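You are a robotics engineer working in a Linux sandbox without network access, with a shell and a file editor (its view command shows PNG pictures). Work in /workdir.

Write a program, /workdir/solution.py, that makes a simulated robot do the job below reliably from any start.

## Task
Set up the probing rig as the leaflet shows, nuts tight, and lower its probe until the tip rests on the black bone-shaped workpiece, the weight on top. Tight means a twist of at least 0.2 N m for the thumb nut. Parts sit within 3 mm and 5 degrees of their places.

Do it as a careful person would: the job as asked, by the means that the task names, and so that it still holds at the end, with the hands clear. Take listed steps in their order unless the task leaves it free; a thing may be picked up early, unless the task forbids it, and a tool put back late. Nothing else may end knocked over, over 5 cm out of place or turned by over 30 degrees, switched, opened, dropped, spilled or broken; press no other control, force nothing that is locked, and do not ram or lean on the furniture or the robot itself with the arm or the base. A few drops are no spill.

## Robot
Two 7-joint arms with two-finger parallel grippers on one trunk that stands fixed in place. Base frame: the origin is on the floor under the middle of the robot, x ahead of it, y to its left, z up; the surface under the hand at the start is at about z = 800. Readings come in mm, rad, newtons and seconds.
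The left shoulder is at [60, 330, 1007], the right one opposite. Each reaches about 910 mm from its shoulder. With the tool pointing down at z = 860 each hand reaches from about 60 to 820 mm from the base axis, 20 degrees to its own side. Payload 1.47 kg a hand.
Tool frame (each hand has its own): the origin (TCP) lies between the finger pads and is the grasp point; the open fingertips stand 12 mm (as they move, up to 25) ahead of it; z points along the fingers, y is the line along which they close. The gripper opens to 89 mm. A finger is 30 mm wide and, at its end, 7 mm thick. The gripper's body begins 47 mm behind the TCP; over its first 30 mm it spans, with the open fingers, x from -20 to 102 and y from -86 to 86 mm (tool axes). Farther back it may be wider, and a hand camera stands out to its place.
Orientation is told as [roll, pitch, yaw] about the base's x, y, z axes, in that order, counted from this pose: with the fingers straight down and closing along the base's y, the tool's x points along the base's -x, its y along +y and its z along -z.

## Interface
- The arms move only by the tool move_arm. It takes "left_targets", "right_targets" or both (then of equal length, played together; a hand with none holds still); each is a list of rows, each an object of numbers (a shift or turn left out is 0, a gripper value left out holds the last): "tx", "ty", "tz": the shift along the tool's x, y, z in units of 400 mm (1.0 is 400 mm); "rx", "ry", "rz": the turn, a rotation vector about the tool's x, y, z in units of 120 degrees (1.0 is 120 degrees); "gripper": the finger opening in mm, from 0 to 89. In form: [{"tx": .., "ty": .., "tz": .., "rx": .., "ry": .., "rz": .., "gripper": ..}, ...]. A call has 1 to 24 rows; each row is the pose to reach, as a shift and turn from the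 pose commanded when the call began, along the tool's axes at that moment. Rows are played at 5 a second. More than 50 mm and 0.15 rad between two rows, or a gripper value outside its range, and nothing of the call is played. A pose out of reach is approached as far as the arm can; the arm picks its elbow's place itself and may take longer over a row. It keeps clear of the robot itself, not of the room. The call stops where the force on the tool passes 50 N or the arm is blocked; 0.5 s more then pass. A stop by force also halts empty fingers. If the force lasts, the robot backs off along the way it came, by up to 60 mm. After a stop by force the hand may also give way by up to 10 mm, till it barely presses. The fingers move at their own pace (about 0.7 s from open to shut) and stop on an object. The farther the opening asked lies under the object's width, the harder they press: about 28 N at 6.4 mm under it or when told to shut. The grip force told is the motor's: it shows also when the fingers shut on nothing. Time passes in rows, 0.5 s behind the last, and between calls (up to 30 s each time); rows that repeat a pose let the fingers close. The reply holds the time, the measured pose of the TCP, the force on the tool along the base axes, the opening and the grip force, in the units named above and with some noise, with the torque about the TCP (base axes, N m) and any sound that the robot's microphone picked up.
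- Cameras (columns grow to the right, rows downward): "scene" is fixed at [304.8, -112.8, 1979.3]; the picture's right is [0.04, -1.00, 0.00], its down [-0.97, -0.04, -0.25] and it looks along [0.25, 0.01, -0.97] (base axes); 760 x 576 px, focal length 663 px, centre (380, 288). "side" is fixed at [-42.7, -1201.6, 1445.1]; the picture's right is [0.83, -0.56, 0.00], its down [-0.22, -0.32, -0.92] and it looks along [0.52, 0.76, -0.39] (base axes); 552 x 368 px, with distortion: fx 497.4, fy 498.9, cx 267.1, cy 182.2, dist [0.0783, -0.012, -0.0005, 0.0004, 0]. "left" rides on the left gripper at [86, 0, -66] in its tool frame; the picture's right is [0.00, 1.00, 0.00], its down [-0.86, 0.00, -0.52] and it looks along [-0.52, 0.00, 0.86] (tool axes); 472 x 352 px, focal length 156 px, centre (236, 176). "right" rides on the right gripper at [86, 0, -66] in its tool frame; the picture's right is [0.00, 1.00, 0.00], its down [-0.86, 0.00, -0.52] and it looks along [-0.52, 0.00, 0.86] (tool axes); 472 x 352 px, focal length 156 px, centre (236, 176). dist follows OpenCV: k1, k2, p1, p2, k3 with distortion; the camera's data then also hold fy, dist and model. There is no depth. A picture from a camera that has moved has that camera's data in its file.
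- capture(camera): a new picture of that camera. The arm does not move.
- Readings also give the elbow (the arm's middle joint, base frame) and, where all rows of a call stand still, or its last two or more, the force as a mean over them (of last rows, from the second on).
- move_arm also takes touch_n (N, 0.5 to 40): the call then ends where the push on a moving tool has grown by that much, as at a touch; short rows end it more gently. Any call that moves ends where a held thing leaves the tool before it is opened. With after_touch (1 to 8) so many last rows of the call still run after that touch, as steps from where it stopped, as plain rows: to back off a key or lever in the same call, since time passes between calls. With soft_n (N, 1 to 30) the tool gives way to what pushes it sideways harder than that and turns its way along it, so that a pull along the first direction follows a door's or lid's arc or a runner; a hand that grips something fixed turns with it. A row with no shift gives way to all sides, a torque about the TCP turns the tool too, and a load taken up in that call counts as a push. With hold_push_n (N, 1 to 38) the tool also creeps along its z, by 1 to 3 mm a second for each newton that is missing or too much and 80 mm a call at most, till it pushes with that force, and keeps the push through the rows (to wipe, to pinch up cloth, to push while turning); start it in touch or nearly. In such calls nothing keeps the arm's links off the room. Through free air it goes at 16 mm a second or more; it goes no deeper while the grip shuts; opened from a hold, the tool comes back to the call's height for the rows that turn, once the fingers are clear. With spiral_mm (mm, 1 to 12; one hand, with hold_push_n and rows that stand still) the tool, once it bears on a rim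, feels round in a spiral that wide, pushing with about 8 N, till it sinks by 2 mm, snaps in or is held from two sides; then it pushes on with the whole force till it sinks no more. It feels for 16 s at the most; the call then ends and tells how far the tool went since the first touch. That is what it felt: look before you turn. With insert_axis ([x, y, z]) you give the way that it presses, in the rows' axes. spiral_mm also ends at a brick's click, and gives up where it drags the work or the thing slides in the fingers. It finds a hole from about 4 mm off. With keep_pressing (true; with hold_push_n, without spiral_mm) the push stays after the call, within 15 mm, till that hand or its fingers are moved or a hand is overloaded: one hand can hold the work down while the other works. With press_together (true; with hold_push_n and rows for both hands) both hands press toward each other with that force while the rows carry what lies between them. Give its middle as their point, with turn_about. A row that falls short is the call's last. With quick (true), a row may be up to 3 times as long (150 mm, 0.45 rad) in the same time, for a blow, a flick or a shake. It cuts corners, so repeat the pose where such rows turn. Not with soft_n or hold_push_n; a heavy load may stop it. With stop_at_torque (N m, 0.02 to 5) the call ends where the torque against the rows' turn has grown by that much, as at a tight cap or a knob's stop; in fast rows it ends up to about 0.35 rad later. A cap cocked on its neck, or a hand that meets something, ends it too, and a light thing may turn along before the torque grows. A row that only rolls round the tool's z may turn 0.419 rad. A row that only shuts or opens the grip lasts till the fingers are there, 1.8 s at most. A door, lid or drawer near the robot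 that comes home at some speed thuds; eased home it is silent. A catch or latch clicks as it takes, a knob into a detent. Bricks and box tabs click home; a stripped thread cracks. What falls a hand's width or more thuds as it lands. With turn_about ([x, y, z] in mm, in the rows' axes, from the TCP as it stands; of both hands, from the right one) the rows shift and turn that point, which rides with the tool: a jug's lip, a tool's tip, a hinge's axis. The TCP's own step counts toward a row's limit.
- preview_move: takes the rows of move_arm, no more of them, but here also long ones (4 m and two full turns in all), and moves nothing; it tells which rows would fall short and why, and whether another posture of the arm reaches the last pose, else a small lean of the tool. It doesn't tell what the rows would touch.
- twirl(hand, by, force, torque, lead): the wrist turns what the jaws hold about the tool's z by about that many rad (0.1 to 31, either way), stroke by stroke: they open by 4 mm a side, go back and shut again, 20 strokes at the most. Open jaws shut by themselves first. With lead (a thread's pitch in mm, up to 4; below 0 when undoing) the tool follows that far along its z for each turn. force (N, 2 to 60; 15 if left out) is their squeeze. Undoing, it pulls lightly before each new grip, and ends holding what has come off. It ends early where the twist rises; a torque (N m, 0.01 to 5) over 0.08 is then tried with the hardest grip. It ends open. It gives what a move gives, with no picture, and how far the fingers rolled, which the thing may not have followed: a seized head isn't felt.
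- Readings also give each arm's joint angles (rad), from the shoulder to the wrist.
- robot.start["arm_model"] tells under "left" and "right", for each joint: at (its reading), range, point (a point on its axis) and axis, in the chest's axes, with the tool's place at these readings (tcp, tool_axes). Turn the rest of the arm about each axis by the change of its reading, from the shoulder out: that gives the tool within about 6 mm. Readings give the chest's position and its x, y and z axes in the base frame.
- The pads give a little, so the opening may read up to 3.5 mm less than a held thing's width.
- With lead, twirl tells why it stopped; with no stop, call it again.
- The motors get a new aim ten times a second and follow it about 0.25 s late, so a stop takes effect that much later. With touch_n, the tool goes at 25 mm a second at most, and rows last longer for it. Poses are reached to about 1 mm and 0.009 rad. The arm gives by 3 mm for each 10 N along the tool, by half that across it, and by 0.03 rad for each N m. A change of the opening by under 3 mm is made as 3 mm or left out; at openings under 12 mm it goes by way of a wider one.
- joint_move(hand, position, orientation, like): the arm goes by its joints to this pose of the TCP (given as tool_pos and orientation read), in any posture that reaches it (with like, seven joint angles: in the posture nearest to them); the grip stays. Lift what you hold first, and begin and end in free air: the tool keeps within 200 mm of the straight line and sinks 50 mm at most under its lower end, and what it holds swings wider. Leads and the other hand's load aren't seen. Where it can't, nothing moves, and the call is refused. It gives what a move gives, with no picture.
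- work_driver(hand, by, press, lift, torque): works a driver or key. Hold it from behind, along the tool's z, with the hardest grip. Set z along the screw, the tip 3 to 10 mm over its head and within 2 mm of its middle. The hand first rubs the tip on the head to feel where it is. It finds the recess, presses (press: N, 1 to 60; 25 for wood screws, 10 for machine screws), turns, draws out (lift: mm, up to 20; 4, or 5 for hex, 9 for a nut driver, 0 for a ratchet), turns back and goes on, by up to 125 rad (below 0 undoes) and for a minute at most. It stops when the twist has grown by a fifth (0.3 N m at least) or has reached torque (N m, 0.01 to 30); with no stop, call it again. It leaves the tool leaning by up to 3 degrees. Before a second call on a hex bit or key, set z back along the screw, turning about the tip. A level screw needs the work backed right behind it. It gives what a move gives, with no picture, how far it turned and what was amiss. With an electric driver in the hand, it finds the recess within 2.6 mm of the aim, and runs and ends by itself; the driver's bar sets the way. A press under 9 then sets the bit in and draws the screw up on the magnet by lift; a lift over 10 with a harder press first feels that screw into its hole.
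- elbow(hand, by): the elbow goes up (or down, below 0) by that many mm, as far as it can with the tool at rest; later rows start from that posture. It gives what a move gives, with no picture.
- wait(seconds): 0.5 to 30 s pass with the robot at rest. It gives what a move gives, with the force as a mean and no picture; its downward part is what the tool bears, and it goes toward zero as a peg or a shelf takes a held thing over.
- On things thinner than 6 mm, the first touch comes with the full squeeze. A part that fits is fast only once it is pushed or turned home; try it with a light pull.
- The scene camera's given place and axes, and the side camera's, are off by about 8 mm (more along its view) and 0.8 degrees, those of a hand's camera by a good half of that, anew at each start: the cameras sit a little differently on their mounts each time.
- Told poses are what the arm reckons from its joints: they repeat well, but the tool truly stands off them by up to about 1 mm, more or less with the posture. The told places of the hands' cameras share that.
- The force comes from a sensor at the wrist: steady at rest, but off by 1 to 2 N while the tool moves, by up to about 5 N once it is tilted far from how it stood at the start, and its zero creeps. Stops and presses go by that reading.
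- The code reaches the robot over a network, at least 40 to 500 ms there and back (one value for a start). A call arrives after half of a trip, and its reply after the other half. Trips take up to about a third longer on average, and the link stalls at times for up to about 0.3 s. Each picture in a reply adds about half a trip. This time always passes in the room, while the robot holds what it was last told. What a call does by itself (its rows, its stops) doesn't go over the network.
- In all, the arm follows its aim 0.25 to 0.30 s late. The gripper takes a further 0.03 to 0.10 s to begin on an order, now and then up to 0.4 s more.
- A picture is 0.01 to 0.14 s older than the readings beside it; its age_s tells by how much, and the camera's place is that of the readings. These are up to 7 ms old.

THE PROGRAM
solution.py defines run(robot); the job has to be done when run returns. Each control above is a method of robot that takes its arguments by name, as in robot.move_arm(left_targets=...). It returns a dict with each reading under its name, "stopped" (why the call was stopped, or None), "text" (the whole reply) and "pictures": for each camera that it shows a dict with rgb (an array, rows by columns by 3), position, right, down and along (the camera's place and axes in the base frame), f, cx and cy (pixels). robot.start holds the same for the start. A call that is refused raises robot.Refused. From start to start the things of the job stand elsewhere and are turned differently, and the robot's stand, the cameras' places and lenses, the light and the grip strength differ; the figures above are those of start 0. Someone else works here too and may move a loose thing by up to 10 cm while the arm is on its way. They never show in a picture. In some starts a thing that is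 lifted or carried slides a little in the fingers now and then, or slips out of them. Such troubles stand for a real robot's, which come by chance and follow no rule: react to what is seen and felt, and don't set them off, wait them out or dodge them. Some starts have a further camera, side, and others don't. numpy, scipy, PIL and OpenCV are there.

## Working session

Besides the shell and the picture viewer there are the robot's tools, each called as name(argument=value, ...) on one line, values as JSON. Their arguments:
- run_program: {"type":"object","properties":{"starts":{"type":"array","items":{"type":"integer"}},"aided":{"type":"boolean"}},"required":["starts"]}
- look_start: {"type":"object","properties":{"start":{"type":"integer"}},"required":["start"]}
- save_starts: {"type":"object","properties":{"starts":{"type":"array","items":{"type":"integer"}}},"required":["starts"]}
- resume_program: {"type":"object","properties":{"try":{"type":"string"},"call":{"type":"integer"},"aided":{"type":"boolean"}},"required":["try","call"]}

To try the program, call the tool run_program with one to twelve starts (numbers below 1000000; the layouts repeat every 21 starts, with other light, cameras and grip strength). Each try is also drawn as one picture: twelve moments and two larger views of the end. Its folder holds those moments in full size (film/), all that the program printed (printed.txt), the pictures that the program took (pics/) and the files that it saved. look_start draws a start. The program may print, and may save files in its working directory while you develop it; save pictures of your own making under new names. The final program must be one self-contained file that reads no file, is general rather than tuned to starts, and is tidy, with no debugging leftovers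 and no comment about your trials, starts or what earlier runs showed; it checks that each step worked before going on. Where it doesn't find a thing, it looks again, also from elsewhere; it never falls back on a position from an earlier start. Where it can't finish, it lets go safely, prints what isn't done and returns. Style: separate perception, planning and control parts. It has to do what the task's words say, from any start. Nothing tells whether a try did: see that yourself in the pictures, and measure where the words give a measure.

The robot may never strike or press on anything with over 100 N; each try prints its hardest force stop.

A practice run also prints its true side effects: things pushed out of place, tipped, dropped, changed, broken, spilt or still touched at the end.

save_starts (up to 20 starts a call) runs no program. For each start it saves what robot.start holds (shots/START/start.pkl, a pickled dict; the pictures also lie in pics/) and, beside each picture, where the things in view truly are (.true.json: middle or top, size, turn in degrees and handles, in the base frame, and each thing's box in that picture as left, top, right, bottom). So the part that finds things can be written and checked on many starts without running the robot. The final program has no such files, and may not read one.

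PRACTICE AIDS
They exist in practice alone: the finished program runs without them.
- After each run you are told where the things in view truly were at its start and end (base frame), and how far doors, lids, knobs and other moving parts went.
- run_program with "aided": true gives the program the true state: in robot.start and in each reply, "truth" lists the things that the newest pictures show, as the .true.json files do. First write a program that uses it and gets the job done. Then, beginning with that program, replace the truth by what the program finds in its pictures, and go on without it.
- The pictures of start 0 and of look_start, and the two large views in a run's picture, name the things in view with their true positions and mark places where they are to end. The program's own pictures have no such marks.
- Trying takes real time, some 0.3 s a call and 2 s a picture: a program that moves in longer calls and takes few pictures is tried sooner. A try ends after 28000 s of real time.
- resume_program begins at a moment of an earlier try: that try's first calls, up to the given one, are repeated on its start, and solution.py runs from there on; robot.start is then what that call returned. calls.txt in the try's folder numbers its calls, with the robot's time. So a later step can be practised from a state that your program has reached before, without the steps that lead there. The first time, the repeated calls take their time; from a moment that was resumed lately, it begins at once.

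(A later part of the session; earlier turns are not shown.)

View /workdir/runs/038_start183/film.png

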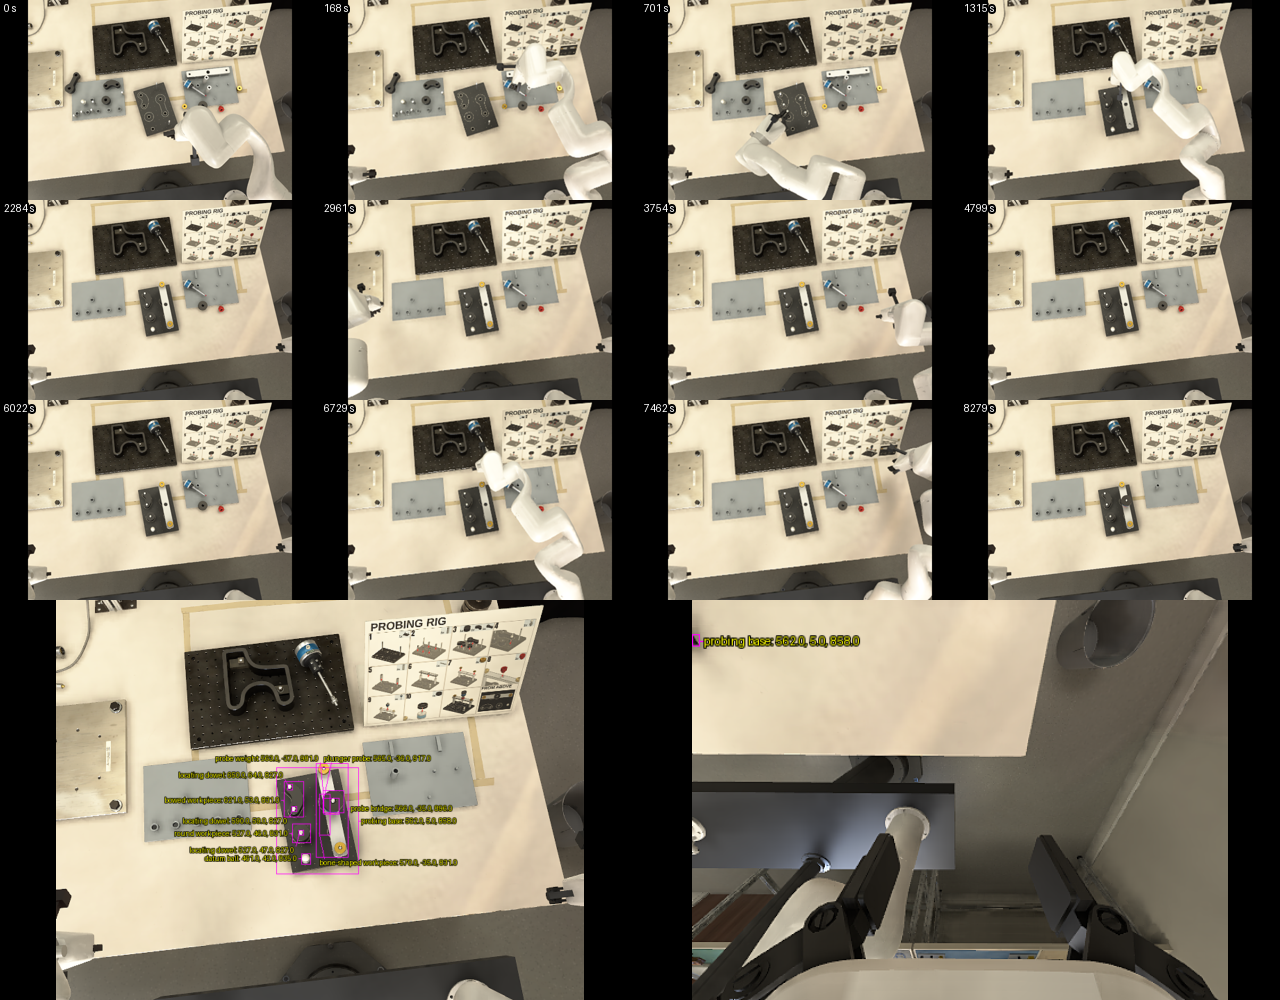

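```bash
cd /workdir && cat src/c_perception.py | sed -n 1,430p
```

```text
# ======================================================================================================================
# Perception
# ======================================================================================================================

DIRECTIONS = 8


def told_camera(picture):
    return pose(picture["position"], rotation_from_axes([picture["right"], picture["down"], picture["along"]]))


class View:
    """A picture with its camera, its edge and colour maps, and the place of the hand that took it."""

    def __init__(self, picture, told, correction=np.eye(4), tool=None, opening=None):
        self.told = told
        self.focal, self.centre = float(picture["f"]), np.array([picture["cx"] - 0.5, picture["cy"] - 0.5])
        self.tool, self.opening = tool, opening
        self.image = cv2.GaussianBlur(np.float32(picture["rgb"]), (0, 0), 0.7)
        self.rows, self.columns = self.image.shape[:2]
        self.correct(correction)
        self._find_tones()
        self._find_edges(np.float32(picture["rgb"]))

    def correct(self, correction):
        """Takes the camera's true seat on its mount into account."""
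        self.camera = self.told @ correction
        self.eye = self.camera[:3, 3]
        self.to_camera = inverse(self.camera)
        self.depth = self.hand_depth = np.full((self.rows, self.columns), np.inf, np.float32)
        if self.tool is not None:
            boxes = finger_boxes(self.opening) + housing_boxes(self.opening)[:3]
            for box in boxes:
                self._paint(self.depth, apply(self.tool, lattice(*box)), 0.0)
            self.depth = self.hand_depth = cv2.erode(self.depth, np.ones((3, 3)))

    def from_tool(self):
        """The same view, told in the frame of the tool that took it."""
        view = copy.copy(self)
        view.camera = inverse(self.tool) @ self.camera
        view.eye, view.to_camera, view.tool = view.camera[:3, 3], inverse(view.camera), np.eye(4)
        return view

    def project(self, points):
        local = apply(self.to_camera, points)
        return local[..., :2] * self.focal / np.maximum(local[..., 2:], 5.0) + self.centre, local[..., 2]

    def hide_behind(self, parts, plates=()):
        """Notes at what depth known parts cover the picture, and blanks out the edges of known plates."""
        self.depth = np.full_like(self.hand_depth, np.inf)
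        pieces = [piece for part in parts for piece in part.pieces()]
        pixels, depths = self.project(np.reshape([piece.mean(0) for piece in pieces], (-1, 3)))
        for index in np.argsort(-depths):
            if depths[index] > 20.0 and np.abs(pixels[index] - self.centre).max() < self.columns:
                self._paint(self.depth, pieces[index], depths[index])
        self.depth = np.minimum(cv2.erode(self.depth, np.ones((3, 3))), self.hand_depth)
        blank = np.zeros(self.depth.shape, np.uint8)
        for plate in plates:
            pixels, depths, _, lengths, _ = outline_in(self, plate.shape, plate.pose[None], True)
            blank.ravel()[self.cells(pixels[0], depths[0])[0][lengths[0] > 0.0]] = 1 + plate.shape.printed
        self.depth[(cv2.dilate(blank, np.ones((3, 3))) > 0) | (cv2.dilate(blank, np.ones((5, 5))) > 1)] = 0.0

    def cells(self, pixels, depths, slack=6.0):
        """Flat pixel indices of projected points, and whether the points are in plain view."""
        column, row = np.rint(pixels[..., 0]).astype(np.int32), np.rint(pixels[..., 1]).astype(np.int32)
        inside = (column > 1) & (column < self.columns - 2) & (row > 1) & (row < self.rows - 2) & (depths > 20.0)
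        index = (row * self.columns + column) * inside
        return index, inside & (self.depth.ravel()[index] > depths + slack)

    def _paint(self, canvas, points, value):
        pixels = np.clip(self.project(points)[0], -3000, 3000)
        cv2.fillConvexPoly(canvas, cv2.convexHull(np.int32(np.rint(pixels))), float(value))

    def _find_tones(self):
        colours = self.image[self.hand_depth > 0][::7]
        light = colours.sum(1)
        table = np.median(colours[(light >= np.percentile(light, 65)) & (light <= np.percentile(light, 92))], 0)
        table = np.maximum(table, table[0] * np.array([1.0, 0.8, 0.65]))
        red, green, blue = np.moveaxis((self.image + 6.0) / (table + 6.0), -1, 0)
        is_red = (red > 1.55 * green) & (red > 1.4 * blue) & (red > 0.22)
        is_brass = (blue < 0.62 * green) & (green > 0.62 * red) & (red > 0.2)
        is_blue = (blue > 1.75 * red) & (blue > 0.25)
        plain = ~(is_red | is_brass | is_blue)
        is_metal, is_dark = plain & (green > 0.14), plain & (green < 0.52)
        self.tones = np.stack([is_metal, is_dark, is_red, is_brass, is_blue]).reshape(5, -1)

    def _find_edges(self, raw):
        smooth = cv2.GaussianBlur(raw, (0, 0), 1.0)
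        crisp = smooth - 0.6 * cv2.GaussianBlur(raw, (0, 0), 3.0)
        dx, dy = (cv2.Sobel(crisp, cv2.CV_32F, *order, scale=1 / 8) for order in ((1, 0), (0, 1)))
        xx, yy, xy = (dx * dx).mean(2), (dy * dy).mean(2), (dx * dy).mean(2)
        steepness = np.sqrt(np.hypot(xx - yy, 2 * xy))
        angle = 0.5 * np.arctan2(2 * xy, xx - yy)
        self.noise = max(0.3, float(np.percentile(steepness[self.hand_depth > 0], 45)))
        column, row = np.meshgrid(np.arange(self.columns, dtype=np.float32), np.arange(self.rows, dtype=np.float32))
        crest = np.ones(steepness.shape, bool)
        for side in (-1.0, 1.0):
            crest &= steepness >= cv2.remap(steepness, column + side * np.cos(angle), row + side * np.sin(angle),
                                            cv2.INTER_LINEAR)
        floor = 2.6 * self.noise + 0.2 * cv2.dilate(steepness, np.ones((7, 7)))
        strength = crest * steepness ** 3 / (steepness ** 3 + floor ** 3)
        narrow, wide = [], []
        for k in range(DIRECTIONS):
            aligned = np.float32(strength * np.maximum(np.cos(2 * (angle - k * np.pi / DIRECTIONS)), 0.0) ** 2)
            narrow.append(cv2.GaussianBlur(cv2.dilate(aligned, np.ones((3, 3))) * 0.7 + aligned * 0.3, (0, 0), 0.5))
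            spread = cv2.GaussianBlur(cv2.dilate(aligned, np.ones((3, 3))), (0, 0), 1.3)
            wide.append(np.clip(1.3 * (spread - 0.6 * cv2.blur(spread, (17, 17))), 0.0, 1.0))
        blanks = [np.uint8(~cue).reshape(crest.shape) for cue in (strength > 0.35, *self.tones[1:])]
        self.distances = [cv2.distanceTransform(blank, cv2.DIST_L1, 3, dstType=cv2.CV_8U).ravel() for blank in blanks]
        self.edges = {False: np.uint8(np.array(narrow) * 255).ravel(), True: np.uint8(np.array(wide) * 255).ravel()}


def outline_in(view, shape, poses, fine):
    """A shape's marks in a view: pixels, depths, unit normals and lengths in pixels, with the marks themselves."""
    relative = np.float32(view.to_camera @ poses)
    eyes = -np.einsum("nji,nj->ni", relative[:, :3, :3], relative[:, :3, 3])
    marks = shape.marks(eyes, fine)
    spin = np.swapaxes(relative[:, :3, :3], 1, 2)
    points, tangents = marks.points @ spin + relative[:, None, :3, 3], marks.tangents @ spin
    depths = np.maximum(points[..., 2], 5.0)
    rays = points[..., :2] / depths[..., None]
    run = tangents[..., :2] - rays * tangents[..., 2:]
    stretch = np.sqrt(run[..., 0] ** 2 + run[..., 1] ** 2) + 1e-6
    normals = np.stack([-run[..., 1], run[..., 0]], -1) / stretch[..., None]
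    lengths = marks.lengths * stretch * view.focal / depths
    return rays * view.focal + np.float32(view.centre), depths, normals, lengths, marks


def score(shape, poses, views, wide=False):
    """How well the views bear out each pose, from 0 to 1: edges where they belong, and the right colours."""
    found, sought, right_colour, coloured = np.zeros((4, len(poses)), np.float32)
    centres = apply(poses, shape.anchor)
    for view in views:
        pixels, depths = view.project(centres)
        margin = shape.size * view.focal / np.maximum(depths, 20.0)
        near = (depths > 20.0) & np.all(np.abs(pixels - view.centre) < view.centre + margin[:, None], axis=1)
        if view.tool is not None:
            near &= np.linalg.norm(centres - view.eye, axis=1) < 330.0 + shape.size
        chosen = np.flatnonzero(near)
        for batch in np.array_split(chosen, len(chosen) // 1500 + 1) if len(chosen) else ():
            pixels, depths, normals, lengths, marks = outline_in(view, shape, poses[batch], False)
            index, seen = view.cells(pixels, depths)
            direction = np.rint(np.arctan2(normals[..., 1], normals[..., 0]) * (DIRECTIONS / np.pi)).astype(np.int32)
            lengths = lengths * seen
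            response = view.edges[wide][(direction % DIRECTIONS) * (view.rows * view.columns) + index]
            found[batch] += np.sum(lengths * response, 1) / 255
            sought[batch] += lengths.sum(1)
            if len(marks.tones):
                index, seen = view.cells(*view.project(apply(poses[batch], marks.spots)))
                weights = marks.spot_weights * seen
                right_colour[batch] += np.sum(weights * view.tones[marks.tones, index], 1)
                coloured[batch] += weights.sum(1)
    return found / (sought + 40.0) * (0.15 + 0.85 * (right_colour + 1e-3) / (coloured + 1e-3))


def plainness(view, shape, before, after):
    """By how many pixels the visible marks of a shape move, on average, from one pose to another."""
    pixels, _, _, lengths, marks = outline_in(view, shape, before[None], True)
    moved = view.project(apply(after, marks.points[0]))[0]
    return np.average(np.linalg.norm(moved - pixels[0], axis=1), weights=lengths[0] + 1e-6)


def best_apart(shape, poses, scores, count, spacing, angle=0.5):
    """Indices of the best poses that differ from one another."""
    order = np.argsort(-scores)[:6000]
    centres, axes = apply(poses[order], shape.anchor), poses[order, :3, 2 if shape.round else 0]
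    alive, kept = np.ones(len(order), bool), []
    while alive.any() and len(kept) < count:
        k = np.argmax(alive)
        kept.append(order[k])
        alive &= (np.linalg.norm(centres - centres[k], axis=1) > spacing) | (axes @ axes[k] < np.cos(angle))
    return np.array(kept, int)


def climb(shape, poses, views, spread, rounds=6, tries=40):
    """Improves each pose by a shrinking random search; `spread` holds the first step sizes along and about x, y, z."""
    random = np.random.default_rng(0)
    for k in range(rounds):
        steps = random.normal(size=(len(poses), tries, 6)) * spread * 0.72 ** k
        steps[:, 0] = 0.0
        trials = twisted(poses[:, None], steps, apply(poses, shape.anchor)[:, None])
        scores = score(shape, trials.reshape(-1, 4, 4), views, wide=k < rounds // 2).reshape(len(poses), tries)
        poses = trials[np.arange(len(poses)), scores.argmax(1)]
    return poses, scores.max(1)


def match_edges(view, shape, frame, width, floor):
    """Looks for the edge (or printed line) next to each visible mark.

    Gives the marks' places, how far their pictures move along the normal for a shift of one mm, the offsets to the
    edges in pixels, the edges' strengths from 0 to 1, and the marks' lengths in pixels."""
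    pixels, depths, normals, lengths, marks = outline_in(view, shape, frame[None], True)
    points = apply(frame, marks.points[0])
    keep = view.cells(pixels[0], depths[0], -4.0)[1] & (lengths[0] > 0.05) & (points[:, 2] > floor)
    pixels, depths, normals, lengths = (array[0][keep] for array in (pixels, depths, normals, lengths))
    if len(pixels) < 4:
        return None
    reach = np.ceil(2.5 * width) + 3.0
    offsets = np.arange(-reach, reach + 0.1, 0.5)
    profile = 0.0
    for aside in (-1.0, 0.0, 1.0):
        path = pixels[:, None] + normals[:, None] * offsets[:, None] + aside * normals[:, None, ::-1] * [-1, 1]
        profile += cv2.remap(view.image, np.float32(path), None, cv2.INTER_LINEAR, borderMode=cv2.BORDER_REPLICATE) / 3
    if shape.printed:
        grey = profile.mean(2)
        signal, offsets = np.maximum(grey[:, 4:-4] - np.maximum(grey[:, :-8], grey[:, 8:]), 0.0) / 4, offsets[4:-4]
        peaks = grey[:, 4:-4]
    else:
        signal, offsets = np.sqrt(np.mean((profile[:, 3:] - profile[:, :-3]) ** 2, 2)) / 1.5, offsets[:-3] + 0.75
        peaks = signal
    floor = 4.5 * view.noise + 0.25 * signal.max(1, keepdims=True)
    strength = (signal ** 3 / (signal ** 3 + floor ** 3))[:, 1:-1]
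    before, here, after = peaks[:, :-2], peaks[:, 1:-1], peaks[:, 2:]
    strength *= (here >= before) & (here > after)
    places = offsets[1:-1] + np.clip(0.25 * (before - after) / np.minimum(before + after - 2 * here, -1e-6), -0.3, 0.3)
    choice = np.argmax(strength * np.exp(-0.5 * (places / width) ** 2), 1)
    rows = np.arange(len(pixels))
    slope = np.c_[normals * view.focal, -np.sum(normals * (pixels - view.centre), 1)] / depths[:, None]
    return points[keep], slope @ view.camera[:3, :3].T, places[rows, choice], strength[rows, choice], lengths


@dataclass
class Fit:
    pose: np.ndarray
    support: float
    seen: float
    information: np.ndarray


def fit(shape, frame, views, spread, widths=(2.5, 2.0, 1.5, 1.2, 1.0, 0.8, 0.8), play=0.6, axes=np.eye(3),
        floor=0.0, extras=()):
    """Draws a pose onto the edges in the views.

    `spread` is how far the pose may be off along and about `axes`, and `play` how far each camera may be off. Edges
    below `floor` are left out; `extras` are parts that are fixed in the same frame."""
    start = frame
    pivot = apply(frame, shape.anchor)
    basis = np.kron(np.eye(2), axes) * spread
    state = np.zeros(6 + 3 * len(views))
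    support = seen = 0.0
    for width in widths:
        matrix, vector = np.eye(len(state)), -state.copy()
        support = seen = 0.0
        for (k, view), member in itertools.product(enumerate(views), [Part(shape, np.eye(4)), *extras]):
            own = np.r_[0:6, 6 + 3 * k:9 + 3 * k]
            matched = match_edges(view, member.shape, shifted(frame, play * state[own[6:]]) @ member.pose, width, floor)
            if matched is None:
                continue
            points, slopes, offsets, strengths, lengths = matched
            jacobian = np.c_[np.c_[slopes, np.cross(points - pivot, slopes)] @ basis, play * slopes]
            weights = strengths * np.minimum(lengths, 4.0) / (1 + (offsets / (0.7 * width)) ** 2) ** 2
            matrix[np.ix_(own, own)] += jacobian.T @ (jacobian * weights[:, None])
            vector[own] += jacobian.T @ (weights * offsets)
            support += np.sum(lengths * strengths * np.exp(-0.5 * (offsets / 0.8) ** 2))
            seen += lengths.sum()
        state += 1.25 * np.linalg.solve(matrix, vector) if width > widths[-1] else np.linalg.solve(matrix, vector)
        frame = twisted(start, basis @ state[:6], pivot)
    covariance = basis @ np.linalg.inv(matrix)[:6, :6] @ basis.T
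    return Fit(frame, support / (seen + 30.0), seen, np.linalg.inv(covariance + 1e-10 * np.eye(6)))


def leeway(across, up=1e-3, tilted=1e-5, turned=1e-5):
    """A spread for `fit`."""
    return np.array([across, across, up, tilted, tilted, turned])


def around(frame, pivot, reach, step, angles):
    """Poses shifted over the table and turned about the vertical."""
    shifts = spaced(-reach, reach, step)
    moves = lattice(shifts, shifts, [0.0], [0.0], [0.0], angles)
    return twisted(frame, moves, apply(frame, pivot))


def find_in_scene(shape, view, places, angles):
    """The best few poses of a large flat thing in the scene camera's picture."""
    poses = pose(places[:, None], about("z", angles)).reshape(-1, 4, 4)
    dark = view.tones[DARK][view.cells(*view.project(apply(poses, shape.spots[::2])))[0]].mean(1)
    poses = poses[dark > 0.6]
    if not len(poses):
        return []
    poses = poses[best_apart(shape, poses, score(shape, poses, [view], wide=True), 8, 25.0, 0.2)]
    poses, scores = climb(shape, poses, [view], np.array([4, 4, 6, 0, 0, 3.0 / shape.size]), rounds=8)
    return [poses[k] for k in np.argsort(-scores)]


def find_print(view, guess, reach, angles):
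    """Fits the base's printed pattern in one picture, searching round a guess."""
    poses = around(guess, np.zeros(3), reach, 2.5, angles)
    poses = poses[best_apart(BASE_PRINT, poses, score(BASE_PRINT, poses, [view], wide=True), 4, 6.0, 0.1)]
    poses, scores = climb(BASE_PRINT, poses, [view], np.array([2, 2, 4, 0.01, 0.01, 0.02]), rounds=8, tries=60)
    return fit(BASE_PRINT, poses[scores.argmax()], [view], leeway(9.0, 9.0, 0.03, 0.05), play=0.0)


def find_plate(shape, views, guess, reach, turned):
    """Fits a tray or board that lies flat near a guess."""
    poses = around(guess, shape.anchor, reach, 4.0, spaced(-turned, turned, 0.025))
    poses = poses[best_apart(shape, poses, score(shape, poses, views, wide=True), 3, 8.0, 0.05)]
    fits = [fit(shape, frame, views, leeway(3.0, turned=0.02)) for frame in poses]
    return max(fits, key=lambda found: found.support)


def calibrate(sightings, base):
    """Finds the base and a hand camera's seat on its mount from (view, fit) pairs made with the camera as told."""
    arm_error = np.diag([0.5] * 3 + [0.002] * 3) ** 2
    whiten = [np.linalg.cholesky(np.linalg.inv(np.linalg.inv(found.information) + arm_error)).T
              for _, found in sightings]

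    def unpack(values):
        return pose([values[0], values[1], base[2, 3]], about("z", values[2])), pose(values[3:6], turn(values[6:]))

    def misfit(values):
        frame, seat = unpack(values)
        rows = [values[3:] / ([8.0] * 3 + [0.012] * 3)]
        for (view, found), scale in zip(sightings, whiten):
            expected = view.told @ inverse(view.told @ seat) @ frame
            shift = apply(expected, BASE_PRINT.anchor) - apply(found.pose, BASE_PRINT.anchor)
            rows.append(scale @ np.r_[shift, turn_vector(expected[:3, :3] @ found.pose[:3, :3].T)])
        return np.concatenate(rows)

    start = np.r_[base[:2, 3], heading(base), np.zeros(6)]
    return unpack(least_squares(misfit, start, loss="soft_l1", f_scale=2.0, x_scale="jac").x)


def resting_poses(shape, places, rotations):
    """The shape in each rotation with its anchor over each place and its lowest point at that place's height."""
    turned = shape.anchor @ np.swapaxes(rotations, 1, 2)
    turned[:, 2] = np.min(rotations[:, 2] @ shape.skin.T, 1)
    return pose(places[:, None] - turned, rotations).reshape(-1, 4, 4)


def likely_places(shape, views, places, height):
    """The places over which most views show the shape's colour or, for bare metal, some edge."""
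    points = places + (height if shape.round else shape.height + 3.0) * UP
    hits, looks = np.zeros((2, len(places)))
    for view in views:
        pixels, depths = view.project(points)
        index, seen = view.cells(pixels, depths)
        seen &= np.linalg.norm(points - view.eye, axis=1) < 330.0
        bare = shape.radius * view.focal / np.maximum(depths, 20.0) if shape.cue in (METAL, BLUE) else 0.0
        hits += seen * (view.distances[shape.cue][index] <= np.maximum(6.0, 1.3 * bare + 1.0))
        looks += seen
    return places[hits > 0.55 * looks + 0.3]


def overlap(first, second):
    """Whether two parts would take up the same room."""
    if np.linalg.norm(first.centre - second.centre) > 2.0 * (first.shape.size + second.shape.size):
        return False
    return any(np.any(one.shape.contains(apply(inverse(one.pose) @ other.pose, other.shape.core)))
               for one, other in ((first, second), (second, first)))


def grounded(shape, poses, ground):
    """Which poses rest on or near the ground without lying inside it."""
    return ((ground.headroom(apply(poses, shape.core), -3.0) > -1.0)
            & (ground.headroom(apply(poses, shape.skin), 0.0) < 14.0))


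def settled(shape, frame, ground):
    """The pose set down on the level surface that it all but stands or lies on, or the pose as it is."""
    slack = 0.09 if shape.size < 30.0 else 0.035
    flat = unit(frame[:3, 2] * [1.0, 1.0, 0.0])
    for axis in (UP, -UP, flat) if shape in (DOWEL, COLUMN, BUSH) else (UP, -UP):
        if frame[:3, 2] @ axis > np.cos(slack):
            frame = aligned(frame, axis, shape.anchor)
            drop = apply(frame, shape.skin)[:, 2].min() - ground.height(apply(frame, shape.anchor), 1.5)
            if abs(drop) < 4.5:
                return raised(frame, -drop)
    skin = apply(frame, shape.skin)
    drop = max(ground.headroom(skin, 0.0), min(ground.headroom(skin, -3.0), 0.0))
    return raised(frame, -drop) if -4.5 < drop < 2.5 else frame


def refit_resting(shape, frame, views, ground, across=1.5):
    """Refits a part that rests on the ground, keeping it there."""
    frame = settled(shape, frame, ground)
    wobble = 1e-3 if tilt(frame) < 1e-3 else 0.5 / shape.size
    found = fit(shape, frame, views, leeway(across, 0.3, wobble, min(0.1, across / shape.size)))
    found.pose = settled(shape, found.pose, ground)
    return found


def slide_along(shape, frame, views):
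    """The best of the poses along the shape's long axis."""
    poses = frame @ pose(np.outer(np.arange(-12.0, 12.1, 1.5), UP if shape.round else [1.0, 0.0, 0.0]))
    return poses[np.argmax(score(shape, poses, views))]


def refine(shape, frame, views):
    wobble = min(0.15, 3.0 / shape.size)
    return fit(shape, frame, views, leeway(3.0, 3.0, wobble, wobble))


def attitudes(shape):
    """Sets of rotations in which a part may be found, the likeliest set first."""
    def all_round(count, lean_axis, leans):
        count //= 1 + (shape.reversible and leans[0] != 1.0)
        span = np.pi if shape.reversible and leans[0] != 1.0 else 2 * np.pi
        return np.vstack([about("z", np.arange(count) * span / count) @ about(lean_axis, lean) for lean in leans])

    if not shape.round:
        return [all_round(120 if shape is BRIDGE else 48, "x", leans) for leans in ([0.0], [-0.6, 0.6], [-1.57, 1.57])]
    lying = all_round(60 if shape is PROBE else 36 if shape is COLUMN else 24, "y", [np.pi / 2])
    if shape is PROBE:
        leaning = [all_round(48, "y", [lean]) for lean in (1.35, 1.15, 0.95, 0.75, 0.55, 0.35, 1.8, 2.0)]
        return [np.eye(3)[None], lying, *leaning]
    return [np.eye(3)[None], lying, all_round(16, "y", [1.0])] + [about("x", [np.pi])] * (shape in (BUSH, NUT))


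def find_candidates(shape, views, ground, places, rotations, count):
    """Candidates for a part that rests at one of the places in about one of the rotations."""
    height = np.median(apply(resting_poses(shape, np.zeros((1, 3)), rotations), shape.anchor)[:, 2])
    poses = resting_poses(shape, likely_places(shape, views, places, height), rotations)
    poses = poses[ground.headroom(apply(poses, shape.core[::3]), 0.0) > -7.0]
    if not len(poses):
        return []
    starts = 10 + 4 * count if len(rotations) == 1 or not shape.round else 50
    poses = poses[best_apart(shape, poses, score(shape, poses, views, wide=True), starts, 9.0)]
    poses, scores = climb(shape, poses, views, np.array([2.0] * 3 + [min(0.15, 4.0 / shape.size)] * 3))
    scores *= grounded(shape, poses, ground)
    return judged(shape, poses[best_apart(shape, poses, scores, count + 3, 12.0)], views, ground)


def judged(shape, poses, views, ground):
    """Parts fitted from these rough poses, each with how well the views bear it out."""
    fits = [refit_resting(shape, refine(shape, slide_along(shape, frame, views), views).pose, views, ground)
            for frame in poses]
    poses = np.array([found.pose for found in fits]).reshape(-1, 4, 4)
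    scores = score(shape, poses, views) * grounded(shape, poses, ground)
    return [Part(shape, found.pose, float(np.sqrt(found.support * value))) for found, value in zip(fits, scores)]
```

```bash
cd /workdir && cat src/c_perception.py | sed -n 430,840p
```

```text
    return [Part(shape, found.pose, float(np.sqrt(found.support * value))) for found, value in zip(fits, scores)]


def changed_places(before, after, known):
    """Places on the table where a fixed camera's picture has changed, but for the known parts; the plainest first."""
    after.hide_behind(known)
    excused = cv2.dilate(np.uint8(np.isfinite(after.depth)), np.ones((25, 25))) > 0
    change = np.abs(cv2.GaussianBlur(after.image - before.image, (0, 0), 0.7)).max(2)
    change = cv2.GaussianBlur(np.maximum(change - 3.0 * np.median(change) - 6.0, 0.0) * ~excused, (0, 0), 4.0)
    rows, columns = np.nonzero((change == cv2.dilate(change, np.ones((61, 61)))) & (change > 0.4))
    order = np.argsort(-change[rows, columns])
    rays = at_height((np.c_[columns, rows][order] - after.centre) / after.focal, 1.0) @ after.camera[:3, :3].T
    return after.eye + rays * (TABLE_LEVEL + 12.0 - after.eye[2]) / rays[:, 2:]


class World:
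    """What is known of the bench, the base and the parts.

    Parts are `loose` or `mounted`. A `missed` part was not seen again where it was, but its room stays barred until it
    turns up; `decoys` looked like parts and were none; `unexplored` is room where anything may stand."""

    SURE, LIKELY, PRESENT = 0.52, 0.36, 0.3

    def __init__(self, scene):
        """Starts from the scene camera's picture, which shows the bench and the base roughly."""
        places = lattice(np.arange(450.0, 850.0, 6.0), np.arange(-250.0, 250.0, 6.0), [TABLE_LEVEL])
        self.bench = self._best(find_in_scene(BENCH, scene, places, np.radians(np.arange(-9.0, 9.1, 1.5))), "bench")
        self.bench[2, 3] = TABLE_LEVEL
        places = apply(self.bench, lattice(np.arange(-280.0, 60.0, 6.0), np.arange(-200.0, 200.0, 6.0), [0.0]))
        self.base = self._best(find_in_scene(BASE, scene, places, np.radians(np.arange(0.0, 180.0, 3.0))), "base")
        self.base[2, 3] = TABLE_LEVEL + BASE_THICKNESS
        self.trays = [self.bench @ pose([*place, 0.0]) for place in TRAY_PLACES]
        self.loose, self.missed, self.decoys = [], [], []
        self.mounted = {stud: pose(stud.place) for stud in STUDS}
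        self.unexplored = [apply(self.bench, prism(TABLE_OUTLINE, 0.0, 85.0)),
                           apply(self.base, prism(BASE_OUTLINE, 0.0, STUD_HEIGHT)),
                           apply(self.trays[1], prism(circle(55.0, TUBE_PLACE), 0.0, TRAY_HEIGHT + PROBE.height))]

    @staticmethod
    def _best(poses, name):
        if not poses:
            raise Setback(f"the {name} was not found")
        return poses[0]

    def plates(self):
        return [Part(BOARD, self.bench), Part(PLATE, self.bench), Part(BASE, raised(self.base, -BASE_THICKNESS)),
                *(Part(TRAY, tray) for tray in self.trays)]

    def holders(self):
        return [Part(shape, tray @ pose([*place, TRAY_HEIGHT])) for tray, holders in zip(self.trays, TRAY_HOLDERS)
                for shape, place in holders]

    def things(self, *without):
        """All that stands on the plates and the table, but for the given loose parts or steps' parts."""
        return (self.holders() + [part for part in self.loose if part not in without]
                + [Part(step.shape, self.base @ local) for step, local in self.mounted.items() if step not in without])

    def ground(self, things=()):
        return Terrain(TABLE_LEVEL, [piece for part in [*self.plates(), *things] for piece in part.pieces()])

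    def terrain(self, *without):
        pieces = [piece for part in self.plates() + self.things(*without) + self.missed for piece in part.pieces()]
        return Terrain(TABLE_LEVEL, pieces + self.clutter() + self.unexplored)

    def clutter(self):
        """The room that is taken by things that do not belong to the job."""
        return [apply(self.bench, piece) for piece in BENCH_CLUTTER]

    def on_table(self, points, margin):
        places = apply(inverse(self.bench), points)[..., :2]
        return np.all((places > TABLE_OUTLINE.min(0) + margin) & (places < TABLE_OUTLINE.max(0) - margin), -1)

    @contextlib.contextmanager
    def unsure_of(self, step, spot=None):
        """Bars the table round a spot, or all of it, for a while, and the places where a tall part may stand unseen."""
        outline = apply(self.bench, at_height(TABLE_OUTLINE, 0.0))[:, :2] if spot is None else circle(140.0, spot[:2])
        self.unexplored = [prism(outline, TABLE_LEVEL, TABLE_LEVEL + 85.0), *Part(step.shape, self.goal(step)).pieces()]
        if self.lacking(PROBE):
            stands = [self.probe_in_tube().pose] + ([self.goal(step)] if step.shape is PROBE else [])
            self.unexplored += [apply(stand, prism(circle(40.0), 0.0, PROBE.height)) for stand in stands]
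        try:
            yield
        finally:
            self.unexplored = []

    def table_points(self, side, area):
        """Points over a stretch of the bench's left (0) or right (1) side, given by its ranges of x and y."""
        return apply(self.bench, lattice(*(np.arange(*span, 4.0) for span in area), [0.0]) * [1, 1 - 2 * side, 1])

    def probe_in_tube(self):
        return Part(PROBE, self.trays[1] @ pose([*TUBE_PLACE, TRAY_HEIGHT]))

    def miss(self, part, decoy=False):
        self.loose = [other for other in self.loose if other is not part]
        self.missed.append(part)
        if decoy:
            self.decoys.append(part)

    def snapshot(self):
        """Copies of the base and of all things as they stand now."""
        return [copy.copy(part) for part in [Part(BASE, raised(self.base, -BASE_THICKNESS)), *self.things()]]

    def mask(self, views, without=None, load=None):
        """Prepares views for looking at one thing: the others hide what is behind them; their edges do not count."""
        high = isinstance(without, Step) and without.place[2] + without.shape.height > 90.0
        plates = [] if high or without is BASE else self.plates() + [Part(BASE_PRINT, self.base)]
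        things = self.things(without)
        for view in views:
            view.hide_behind(things + ([Part(load.shape, view.tool @ load.pose)] if load else []), plates)

    def lacking(self, shape):
        """How many parts of this shape are neither mounted nor known to lie about."""
        return sum(step.shape is shape and step not in self.mounted for step in STEPS) - len(self.at_hand(shape))

    def at_hand(self, shape):
        return [part for part in self.loose if part.shape is shape]

    def doubtful(self):
        """The loose parts that were seen only from afar, and either not clearly or not standing upright."""
        return [part for part in self.loose
                if not part.examined and (part.support < self.SURE or tilt(part.pose) > 0.05)]

    def in_the_way(self, step):
        """The loose parts that lie where a step's part is to go."""
        footprint = Terrain(0.0, Part(step.shape, self.goal(step)).pieces())
        return [part for part in self.loose if footprint.height(part.skin, 3.0).max() > 0.0]

    def lying_over(self, part):
        """The other loose parts that this one would lift with it."""
        footprint = Terrain(np.inf, part.pieces())
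        return [other for other in self.loose
                if other is not part and np.sum(other.skin[:, 2] > footprint.height(other.skin) - 2.0) > 4]

    def review(self, step, views, spot, reach):
        """Finds anew what lies within reach of a spot, at a time when the given step is due."""
        if apart(self.base[:3, 3], spot) < reach + BASE.size and not self.follow_base(views):
            self.search_base(views)
        self.follow_swaying(views)
        for side, tray in enumerate(self.trays):
            if apart(tray[:3, 3], spot) < reach + TRAY.size:
                self.follow_tray(side, views)
        for part in [part for part in self.loose if apart(part.centre, spot) < reach]:
            if not self.follow_part(part, views):
                self.miss(part)
        on_place = None
        if step not in self.mounted and self.lacking(step.shape) and apart(self.goal(step)[:3, 3], spot) < reach:
            on_place = self.find_on_place(step, views)
        points = spot + lattice(*[spaced(-reach, reach, 4.0)] * 2, [0.0])
        for shape in PART_SHAPES:
            rival = on_place.support + 0.1 if on_place and shape is step.shape else 0.0
            self.search(shape, views, points[apart(points, spot) <= reach], max(self.LIKELY, rival))
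        if on_place and on_place.support > self.PRESENT and self.lacking(step.shape):
            self.loose.append(Part(step.shape, on_place.pose, examined=True))
        for part in self.loose:
            part.examined |= apart(part.centre, spot) < 40.0
            if step not in self.mounted and part.shape is step.shape and self.in_place(step, part.pose):
                self.loose = [other for other in self.loose if other is not part]
                self.mounted[step] = inverse(self.base) @ part.pose
        self.clear_missed(step, views)

    def clear_missed(self, step, views):
        """Frees the room of missed parts that have turned up, are plainly gone or would bar the step that is due."""
        present = self.loose + [Part(step.shape, self.goal(step))]
        self.missed = [part for part in self.missed if self.lacking(part.shape) and not self.gone([part], views)
                       and not any(overlap(part, other) for other in present)]

    def search(self, shape, views, points, least=LIKELY, on_top=False):
        """Looks for the lacking parts of one shape over these points of the table, and notes those found.

        They are taken to rest on the table or a plate or, with `on_top`, also on other things."""
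        if not self.lacking(shape):
            return
        ground = self.ground(self.things() if on_top else ())
        places = np.c_[points[:, :2], ground.height(points, 4.5)]
        earlier = [part.pose for part in self.missed if part.shape is shape and apart(points, part.centre).min() < 10.0]
        boards = [piece for plate in self.plates()[:2] for piece in plate.pieces()]
        foreign = Terrain(TABLE_LEVEL, boards + self.clutter())
        decoys = [decoy for decoy in self.decoys if decoy.shape is shape]
        candidates = []

        def add(parts, prior):
            for part in parts:
                part.support += prior - 0.12 * sum(overlap(part, decoy) for decoy in decoys)
                part.support -= 0.1 * (foreign.height(part.centre) > TABLE_LEVEL)
                if self.on_table(part.centre, 15.0) and foreign.height(part.centre) < TABLE_LEVEL + 25.0:
                    candidates.append(part)

        self.mask(views)
        add(judged(shape, earlier, views, ground), 0.04)
        for rank, rotations in enumerate(attitudes(shape)):
            if self.lacking(shape):
                self.mask(views)
                add(find_candidates(shape, views, ground, places, rotations, self.lacking(shape)),
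                    -0.015 * min(rank, 3) ** 1.5)
                self._accept(candidates, max(least, self.SURE))
        self._accept(candidates, least)

    def _accept(self, candidates, least):
        for part in sorted(candidates, key=lambda candidate: -candidate.support):
            if (part.support >= least and self.lacking(part.shape)
                    and not any(overlap(part, other) for other in self.loose + self.things()[len(self.holders()):])):
                self.loose.append(part)

    def follow_base(self, views, load=None):
        """Refits the base, which shifts at a touch; tells whether the views bear it out as far as they show it."""
        found = self._fit_base(self.base, views, load)
        if found.seen < 350.0:
            return True
        if found.support > 0.4:
            self.base = found.pose
        return found.support > 0.4

    def search_base(self, views, load=None):
        """Looks for the base round the place where it stood; tells whether it was found."""
        for view in views:
            view.hide_behind([Part(load.shape, view.tool @ load.pose)] if load else [])
        poses = around(raised(self.base, -BASE_THICKNESS), BASE.anchor, 126.0, 6.0, np.arange(-1.6, 1.6, 0.05))
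        poses = poses[best_apart(BASE, poses, score(BASE, poses, views, wide=True), 6, 12.0, 0.1)]
        poses = raised(climb(BASE, poses, views, np.array([3.0, 3.0, 0.0, 0.0, 0.0, 0.025]))[0], BASE_THICKNESS)
        fits = [self._fit_base(frame @ pose(np.zeros(3), about("z", angle)), views, load)
                for frame in poses for angle in (0.0, np.pi)]
        best = max(fits, key=lambda found: found.support)
        if best.support > 0.4:
            self.base = best.pose
        return best.support > 0.4

    def _fit_base(self, frame, views, load):
        known, self.base = self.base, frame
        self.mask(views, BASE, load)
        self.base = known
        return fit(BASE_PRINT, frame, views, leeway(2.0, turned=0.015), play=0.4,
                   extras=[Part(BASE, pose(-BASE_THICKNESS * UP))])

    def follow_tray(self, side, views):
        """Looks for a tray that the views should show and do not; what lies on it goes along with it."""
        for view in views:
            view.hide_behind([])
        before = self.trays[side]
        staying = fit(TRAY, before, views, leeway(2.0, turned=0.01))
        if staying.seen < 400.0 or staying.support > 0.45:
            return
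        found = find_plate(TRAY, views, before, 104.0, 0.5)
        if found.seen > 400.0 and found.support > staying.support + 0.2:
            self.trays[side] = found.pose
            for part in self.loose:
                if np.all(np.abs(apply(inverse(before), part.centre)[:2]) < TRAY_OUTLINE.max(0)):
                    part.pose = found.pose @ inverse(before) @ part.pose
                    part.support, part.examined = self.LIKELY, False

    def follow_part(self, part, views):
        """Refits a loose part; tells whether the views show it where it was or close by."""
        self.mask(views, part)
        shape, ground = part.shape, self.ground()
        found = refit_resting(shape, part.pose, views, ground)
        rivals = around(found.pose, shape.anchor, 15.0, 1.5, np.array([0.0, -4.0, 4.0, -8.0, 8.0]) / shape.size)
        merits = score(shape, rivals, views)
        if merits.max() > 1.3 * score(shape, found.pose[None], views)[0] + 0.03:
            found = refit_resting(shape, rivals[merits.argmax()], views, ground)
        if found.support < 0.45 and len(views) > 1:
            spread = np.array([3.0] * 3 + [min(0.15, 4.0 / shape.size)] * 3)
            rivals, merits = climb(shape, np.tile(found.pose, (6, 1, 1)), views, spread, rounds=8)
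            rival = refit_resting(shape, refine(shape, rivals[merits.argmax()], views).pose, views, ground)
            if rival.support > found.support + 0.1 and grounded(shape, rival.pose, ground):
                found = rival
        if found.support < (0.22 if apart(apply(found.pose, shape.anchor), part.centre) < 6.0 else self.SURE):
            return False
        part.pose = found.pose
        return True

    def gone(self, parts, views):
        """Those of the parts that the views should show and do not."""
        self.mask(views)
        fits = {part: fit(part.shape, part.pose, views, leeway(2.0, 2.0, 0.02, 0.02)) for part in parts
                if min(np.linalg.norm(part.centre - view.eye) for view in views) < 220.0}
        return [part for part, found in fits.items() if found.seen > 80.0 and found.support < 0.12]

    def fit_mounted(self, step, frame, views, spread, load=None):
        self.mask(views, step, load)
        return fit(step.shape, frame, views, spread, floor=apply(self.base, step.place)[2] + step.sunk - 1.0)

    def find_on_place(self, step, views):
        """Fits a step's part anywhere on its way down into its place and, if it sways, at any lean."""
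        self.mask(views, step)
        goal, heights = self.goal(step), np.arange(0.0, step.stroke + 3.0, 1.0)
        poses, priors = raised(goal, heights), np.where(heights < step.thread + 1.5, 1.1, 1.0)
        spread = leeway(0.8, 1.0, 0.5 / step.shape.size, 0.25 / step.shape.size)
        if step.sways:
            spread = leeway(1.5, 1.0, 0.02)
            leans = np.sinh(np.arange(-22, 23) * 0.09) * 0.09
            moves = lattice([0.0], [0.0], [0.0, -6.0, -13.0], leans, leans, [0.0])
            moves = moves[(moves[:, 2] == 0.0) | (np.hypot(moves[:, 3], moves[:, 4]) > 0.12)]
            poses = np.vstack([poses, twisted(goal, moves, apply(self.base, GUIDE_CENTRE))])
            priors = np.r_[priors, 1.1 - 0.4 * np.hypot(moves[:, 3], moves[:, 4])]
        found = self.fit_mounted(step, poses[np.argmax(score(step.shape, poses, views) * priors)], views, spread)
        if step.shape in WORKPIECES:
            found.support += 0.4 * (0.5 - self._print_showing(step, found.pose, views))
        return found

    def _print_showing(self, step, frame, views):
        """How much of the base's print shows, from 0 to 1, where a step's part would hide it in this pose."""
        fits = []
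        for cover in ([], [Part(step.shape, frame)]):
            for view in views:
                view.hide_behind(self.things(step) + cover)
            fits.append(fit(BASE_PRINT, self.base, views, leeway(0.3), (1.0, 0.8)))
        bare, covered = fits
        shown = bare.support * (bare.seen + 30.0) - covered.support * (covered.seen + 30.0)
        return np.clip((shown + 10.0) / (max(bare.seen - covered.seen, 0.0) + 20.0), 0.0, 1.0)

    def in_place(self, step, frame):
        """Whether a step's part is in its place in this pose, anywhere on its thread or at any lean in its guide."""
        goal, shape = self.goal(step), step.shape
        if step.sways:
            real, planned = (apply(one, shape.anchor) - apply(self.base, GUIDE_CENTRE) for one in (frame, goal))
            lean = np.arccos(unit(real)[2])
            return lean < 0.4 and -3.0 - 13.0 * (lean > 0.12) < np.linalg.norm(real) - np.linalg.norm(planned) < 3.0
        goal = raised(goal, np.clip(frame[2, 3] - goal[2, 3], 0.0, step.thread))
        askew = tilt(frame) if shape.round else gap(frame, goal)[1]
        return np.linalg.norm(apply(frame, shape.anchor) - apply(goal, shape.anchor)) < 2.7 and askew < 0.08

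    def upright(self, step):
        """The pose of a swaying part when it stands plumb in the middle of the bridge's hole."""
        guide = next(other for other in STEPS if other.shape is BUSH)
        return raised(self.goal(guide), step.place[2] - guide.place[2])

    def offset(self, step):
        """How far, and which way, a mounted part's middle stands beside its place in the leaflet."""
        return self.base[:3, :2] @ (apply(self.mounted[step], step.shape.anchor) - step.place)[:2]

    def follow_swaying(self, views):
        """Refits the probe and the weight on it against the rest of the rig, as far as the views show them."""
        swaying, seen = [step for step in self.mounted if step.sways], []
        views = [self._set_on_rig(view) for view in views if swaying]
        for step in swaying:
            found = self.find_on_place(step, views)
            if found.support > self.PRESENT and found.seen > 200.0 and self.in_place(step, found.pose):
                self.mounted[step] = inverse(self.base) @ found.pose
                seen.append(step)
        if len(seen) == 2:
            probe, weight = seen
            on_top = Part(weight.shape, pose(np.subtract(weight.place, probe.place)))
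            for view in views:
                view.hide_behind(self.things(*seen))
            found = fit(probe.shape, self.base @ self.mounted[probe], views, leeway(1.5, 0.5, 0.02), play=0.2,
                        floor=self.goal(probe)[2, 3], extras=[on_top])
            self.mounted[probe] = inverse(self.base) @ found.pose
            self.mounted[weight] = self.mounted[probe] @ on_top.pose

    def _set_on_rig(self, view):
        """A copy of a view whose camera is moved to where the firm parts of the rig show that it was."""
        view = copy.copy(view)
        view.hide_behind(self.things())
        firm = [Part(step.shape, local) for step, local in self.mounted.items()
                if step.shape in (BRIDGE, NUT, BUSH, BALL)]
        found = fit(BASE_PRINT, self.base, [view], leeway(1.2, 1.0, 0.004, 0.004), (2.0, 1.5, 1.2, 1.0, 0.8, 0.8), 0.0,
                    extras=[Part(BASE, pose(-BASE_THICKNESS * UP)), *firm])
        view.correct(inverse(view.told) @ self.base @ inverse(found.pose) @ view.camera)
        return view

    def follow_mates(self, step, views, load):
        """Refits the parts that a step's part goes onto."""
        for mate in step.mates:
            if mate not in STUDS:
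                spread = leeway(0.7, 0.3, 0.01) if mate.sways else leeway(0.5, 0.3, 0.003, 0.005)
                found = self.fit_mounted(mate, self.base @ self.mounted[mate], views, spread, load)
                self.mounted[mate] = inverse(self.base) @ found.pose

    def goal(self, step):
        """Where a step's part is to go, given how its mates really stand."""
        frame = pose(step.place)
        if step.mates:
            tops = [mate.shape.height * UP for mate in step.mates]
            planned = np.array([mate.place + top for mate, top in zip(step.mates, tops)])
            real = np.array([apply(self.mounted[mate], top) for mate, top in zip(step.mates, tops)])
            turned = np.arctan2(*(real[-1] - real[0] + [1e-3, 0.0, 0.0])[1::-1])
            frame = pose(step.place + np.mean(real - planned, 0) * [1.0, 1.0, 0.0], about("z", turned))
        return self.base @ frame

    def follow_load(self, load, views, lifted_along):
        """The pose in which a held part now sits in the tool's frame.

        The grasp tells its place better than a picture does, so that place stands unless the views plainly show that
        the part has swung or slid between the pads: against the way it was lifted, downwards, or in between."""
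        for view in views:
            view.hide_behind([], self.plates() + self.things() + [Part(BASE_PRINT, self.base)])
        pads = np.array([0.0, 0.0, finger_reach(views[-1].opening) - 8.0])
        moves = lattice(np.arange(-3.0, 3.1, 1.0), [0.0], np.arange(-3.0, 18.1, 0.75),
                        [0.0], np.arange(-6, 7) * 0.04, [0.0])
        prior = np.exp(-np.abs(moves) @ [0.06, 0.0, 0.005, 0.0, 1.2, 0.0])
        unmoved = np.all(np.abs(moves) <= [1.1, 0.0, 1.6, 0.0, 0.01, 0.0], axis=1)
        slopes = [np.arctan2(-up[0], -up[2]) for up in (lifted_along, views[-1].tool[2, :3])]
        views = [view.from_tool() for view in views]
        options, staying = [], 0.0
        for axes in about("y", spaced(min(slopes), max(slopes), 0.6)):
            poses = twisted(load.pose, moves @ np.kron(np.eye(2), axes).T, pads)
            merits = score(load.shape, poses, views) * prior
            options.append((merits.max(), poses[merits.argmax()], axes))
            staying = max(staying, merits[unmoved].max())
        merit, frame, axes = max(options, key=lambda option: option[0])
        if merit < 1.2 * staying + 0.02 or plainness(views[-1], load.shape, load.pose, frame) < 3.0:
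            return load.pose
        spread = np.array([0.4, 0.2, 1.5, 0.003, 0.01, 0.003])
        return fit(load.shape, frame, views, spread, (1.5, 1.2, 1.0, 0.8, 0.8), 0.0, axes).pose
```

```bash
cd /workdir && cat dev/fv.py dev/f1.py dev/f2.py dev/ed.py build.py; head -30 runs/038_start183/calls.txt; ls runs/038_start183/pics | wc -l; cat runs/038_start183/printed.txt
```

```text
"""Rebuilds views and a world from the pictures of a run of the final build."""
from dv import *
import json
class Run:
    def __init__(s,run):
        s.d=rd(run); s.P=sorted((int(os.path.basename(f).split('_')[0]),f.split('_')[-1][:-5]) for f in glob.glob(s.d+'/pics/*.json'))
        s.T={int(l.split()[0]):float(l.split()[1]) for l in open(s.d+'/calls.txt')}
        s.seat={}; s.mount=pose([86,0,-66],rotation_from_axes([[0,1,0],unit(np.array([-.857,0,-.515])),unit(np.array([-.515,0,.857]))]))
    def pic(s,n,cam):
        p=json.load(open(f'{s.d}/pics/{n:03d}_{cam}.json')); p['rgb']=cv2.imread(f'{s.d}/pics/{n:03d}_{cam}.png')[...,::-1].copy(); return p
    def view(s,n,opening=88.8):
        cam=[c for k,c in s.P if k==n][0]; p=s.pic(n,cam); told=told_camera(p)
        v=View(p,told) if cam=='scene' else View(p,told,s.seat.get(cam,np.eye(4)),told@inverse(s.mount),opening)
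        v.rgb=p['rgb']; v.n=n; return v
    def views(s,a,b,opening=88.8): return [s.view(n,opening) for n,c in s.P if a<=n<=b and c!='scene']
    def survey(s):
        job=Job.__new__(Job); job.sweeps=0; seq=[(n,c) for n,c in s.P if n>0]
        job.first_scene=s.view(seq.pop(0)[0]); job.world=World(job.first_scene)
        class H:
            def __init__(h,name): h.name=name
            def look_from(h,terrain,target,vantages):
                out=[]
                for _ in vantages:
                    if seq[0][1]==h.name:
                        v=s.view(seq[0][0]); v.correct(h.seat); px,dp=v.project(target)
                        if np.abs(px-v.centre-[0,-30]).max()<22: out.append(v); seq.pop(0)
                return out
        job.hands=[H('left'),H('right')]; job.take_turn=lambda h:h
        for side,h in enumerate(job.hands):
            job.survey_side(side,job.find_base(h)); s.seat[h.name]=h.seat
        job.world.unexplored=[]; job.first_things=job.world.snapshot(); s.next=seq[0]; s.job=job
        return job.world
def found(w): return ' '.join(f'{p.shape.name[:4]} {p.centre.round(0)} t{np.degrees(tilt(p.pose)):.0f} {p.support:.2f};' for p in w.loose)
from fv import *
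R=Run('037_start173'); w=R.survey(); print(R.next,found(w),w.base[:3,3],w.bench[:3,3],[t[:3,3] for t in w.trays])
for s in STEPS[:9]: w.mounted[s]=pose(s.place)
w.loose=[p for p in w.loose if p.shape in TRAY_PARTS[1] and not (p.shape is COLUMN and tilt(p.pose)<0.1)]
pickle.dump((R.seat,dict(base=w.base,bench=w.bench,trays=list(w.trays),loose=[(p.shape.name,p.pose,p.support,p.examined) for p in w.loose],mounted={ALL.index(s):P for s,P in w.mounted.items()},unexplored=[])),open('f1.pkl','wb'))
w.review(STEPS[9],R.views(614,628,15),np.array([632,0,815.]),150.); print(found(w))
for p in w.at_hand(COLUMN):
    if p.centre[0]>600: w.miss(p); w.review(STEPS[9],R.views(632,639,15),p.centre,35.); print(found(w))
from fv import *
R=Run('037_start173'); R.seat,s=pickle.load(open('f1.pkl','rb')); w=mkworld(s)
V=R.views(632,639,15); g=w.ground(); w.mask(V)
best=[]
P=resting_poses(COLUMN,np.array([[647,-85,800.]]),about('z',np.arange(36)*np.pi/36)@about('y',np.pi/2))
P=np.concatenate([shifted(P,[dx,dy,0]) for dx in range(-8,9,2) for dy in range(-8,9,2)])
sc=score(COLUMN,P,V); p=P[sc.argmax()]; print(sc.max(),apply(p,COLUMN.anchor))
f1=refit_resting(COLUMN,p,V,g); print('resting',f1.support,apply(f1.pose,COLUMN.anchor),score(COLUMN,f1.pose[None],V))
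f2=refine(COLUMN,p,V); print('free',f2.support,apply(f2.pose,COLUMN.anchor),np.degrees(tilt(f2.pose)),score(COLUMN,f2.pose[None],V))
for dz in np.arange(-8,4.1,1.): 
    f=fit(COLUMN,raised(p,dz),V,leeway(2,0.01,0.001,0.03)); print(dz,round(f.support,2),score(COLUMN,f.pose[None],V),end='; ')
c=apply(p,COLUMN.anchor)
sheet([zoom(v,it,c,50,400) for it in ([],[(COLUMN,f1.pose)]) for v in V],3,'a.png')
def sub(f,a,b,n=1):
    s=open('/workdir/src/'+f).read(); assert s.count(a)>=1,(f,a); assert n!=1 or s.count(a)==1,(f,a,s.count(a)); open('/workdir/src/'+f,'w').write(s.replace(a,b))
def cut(f,a,b,new):
    s=open('/workdir/src/'+f).read(); assert s.count(a)==1,(f,a,s.count(a)); i=s.index(a); j=s.index(b,i+1) if b else len(s); open('/workdir/src/'+f,'w').write(s[:i]+new+s[j:])
A,B,C,D,E,F='a_geometry.py','b_shapes.py','c_perception.py','d_planning.py','e_control.py','f_job.py'
import glob,sys
src=''.join(open(f).read() for f in sorted(glob.glob('/workdir/src/*.py'))).rstrip()+'\n'
open('/workdir/dev/rig.py','w').write(src)
if len(sys.argv)>1:
    if sys.argv[1]!='final': src+='\n\n'+open(sys.argv[1]).read()
    open('/workdir/solution.py','w').write(src)
1 2.6 s joint_move
2 5.3 s joint_move
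3 7.4 s joint_move
4 9.5 s joint_move
5 9.8 s capture
6 12.5 s joint_move
7 14.2 s joint_move
8 15.5 s wait
9 15.8 s capture
10 18.3 s joint_move
11 20.6 s joint_move
12 21.9 s wait
13 22.2 s capture
14 24.2 s joint_move
15 25.5 s wait
16 25.9 s capture
17 28.9 s joint_move
18 30.2 s wait
19 30.5 s capture
20 33.6 s joint_move
21 34.9 s wait
22 35.2 s capture
23 37.2 s joint_move
24 38.5 s wait
25 38.8 s capture
26 42.3 s joint_move
27 45.1 s joint_move
28 46.5 s joint_move
29 47.8 s wait
30 48.1 s capture
2302
Trying again: the dowel slipped
Trying again: the dowel slipped
Trying again: the guide bush was not found
Trying again: the guide bush was not found
Trying again: the guide bush was not found
Trying again: the guide bush was not found
The rig is set up.
```

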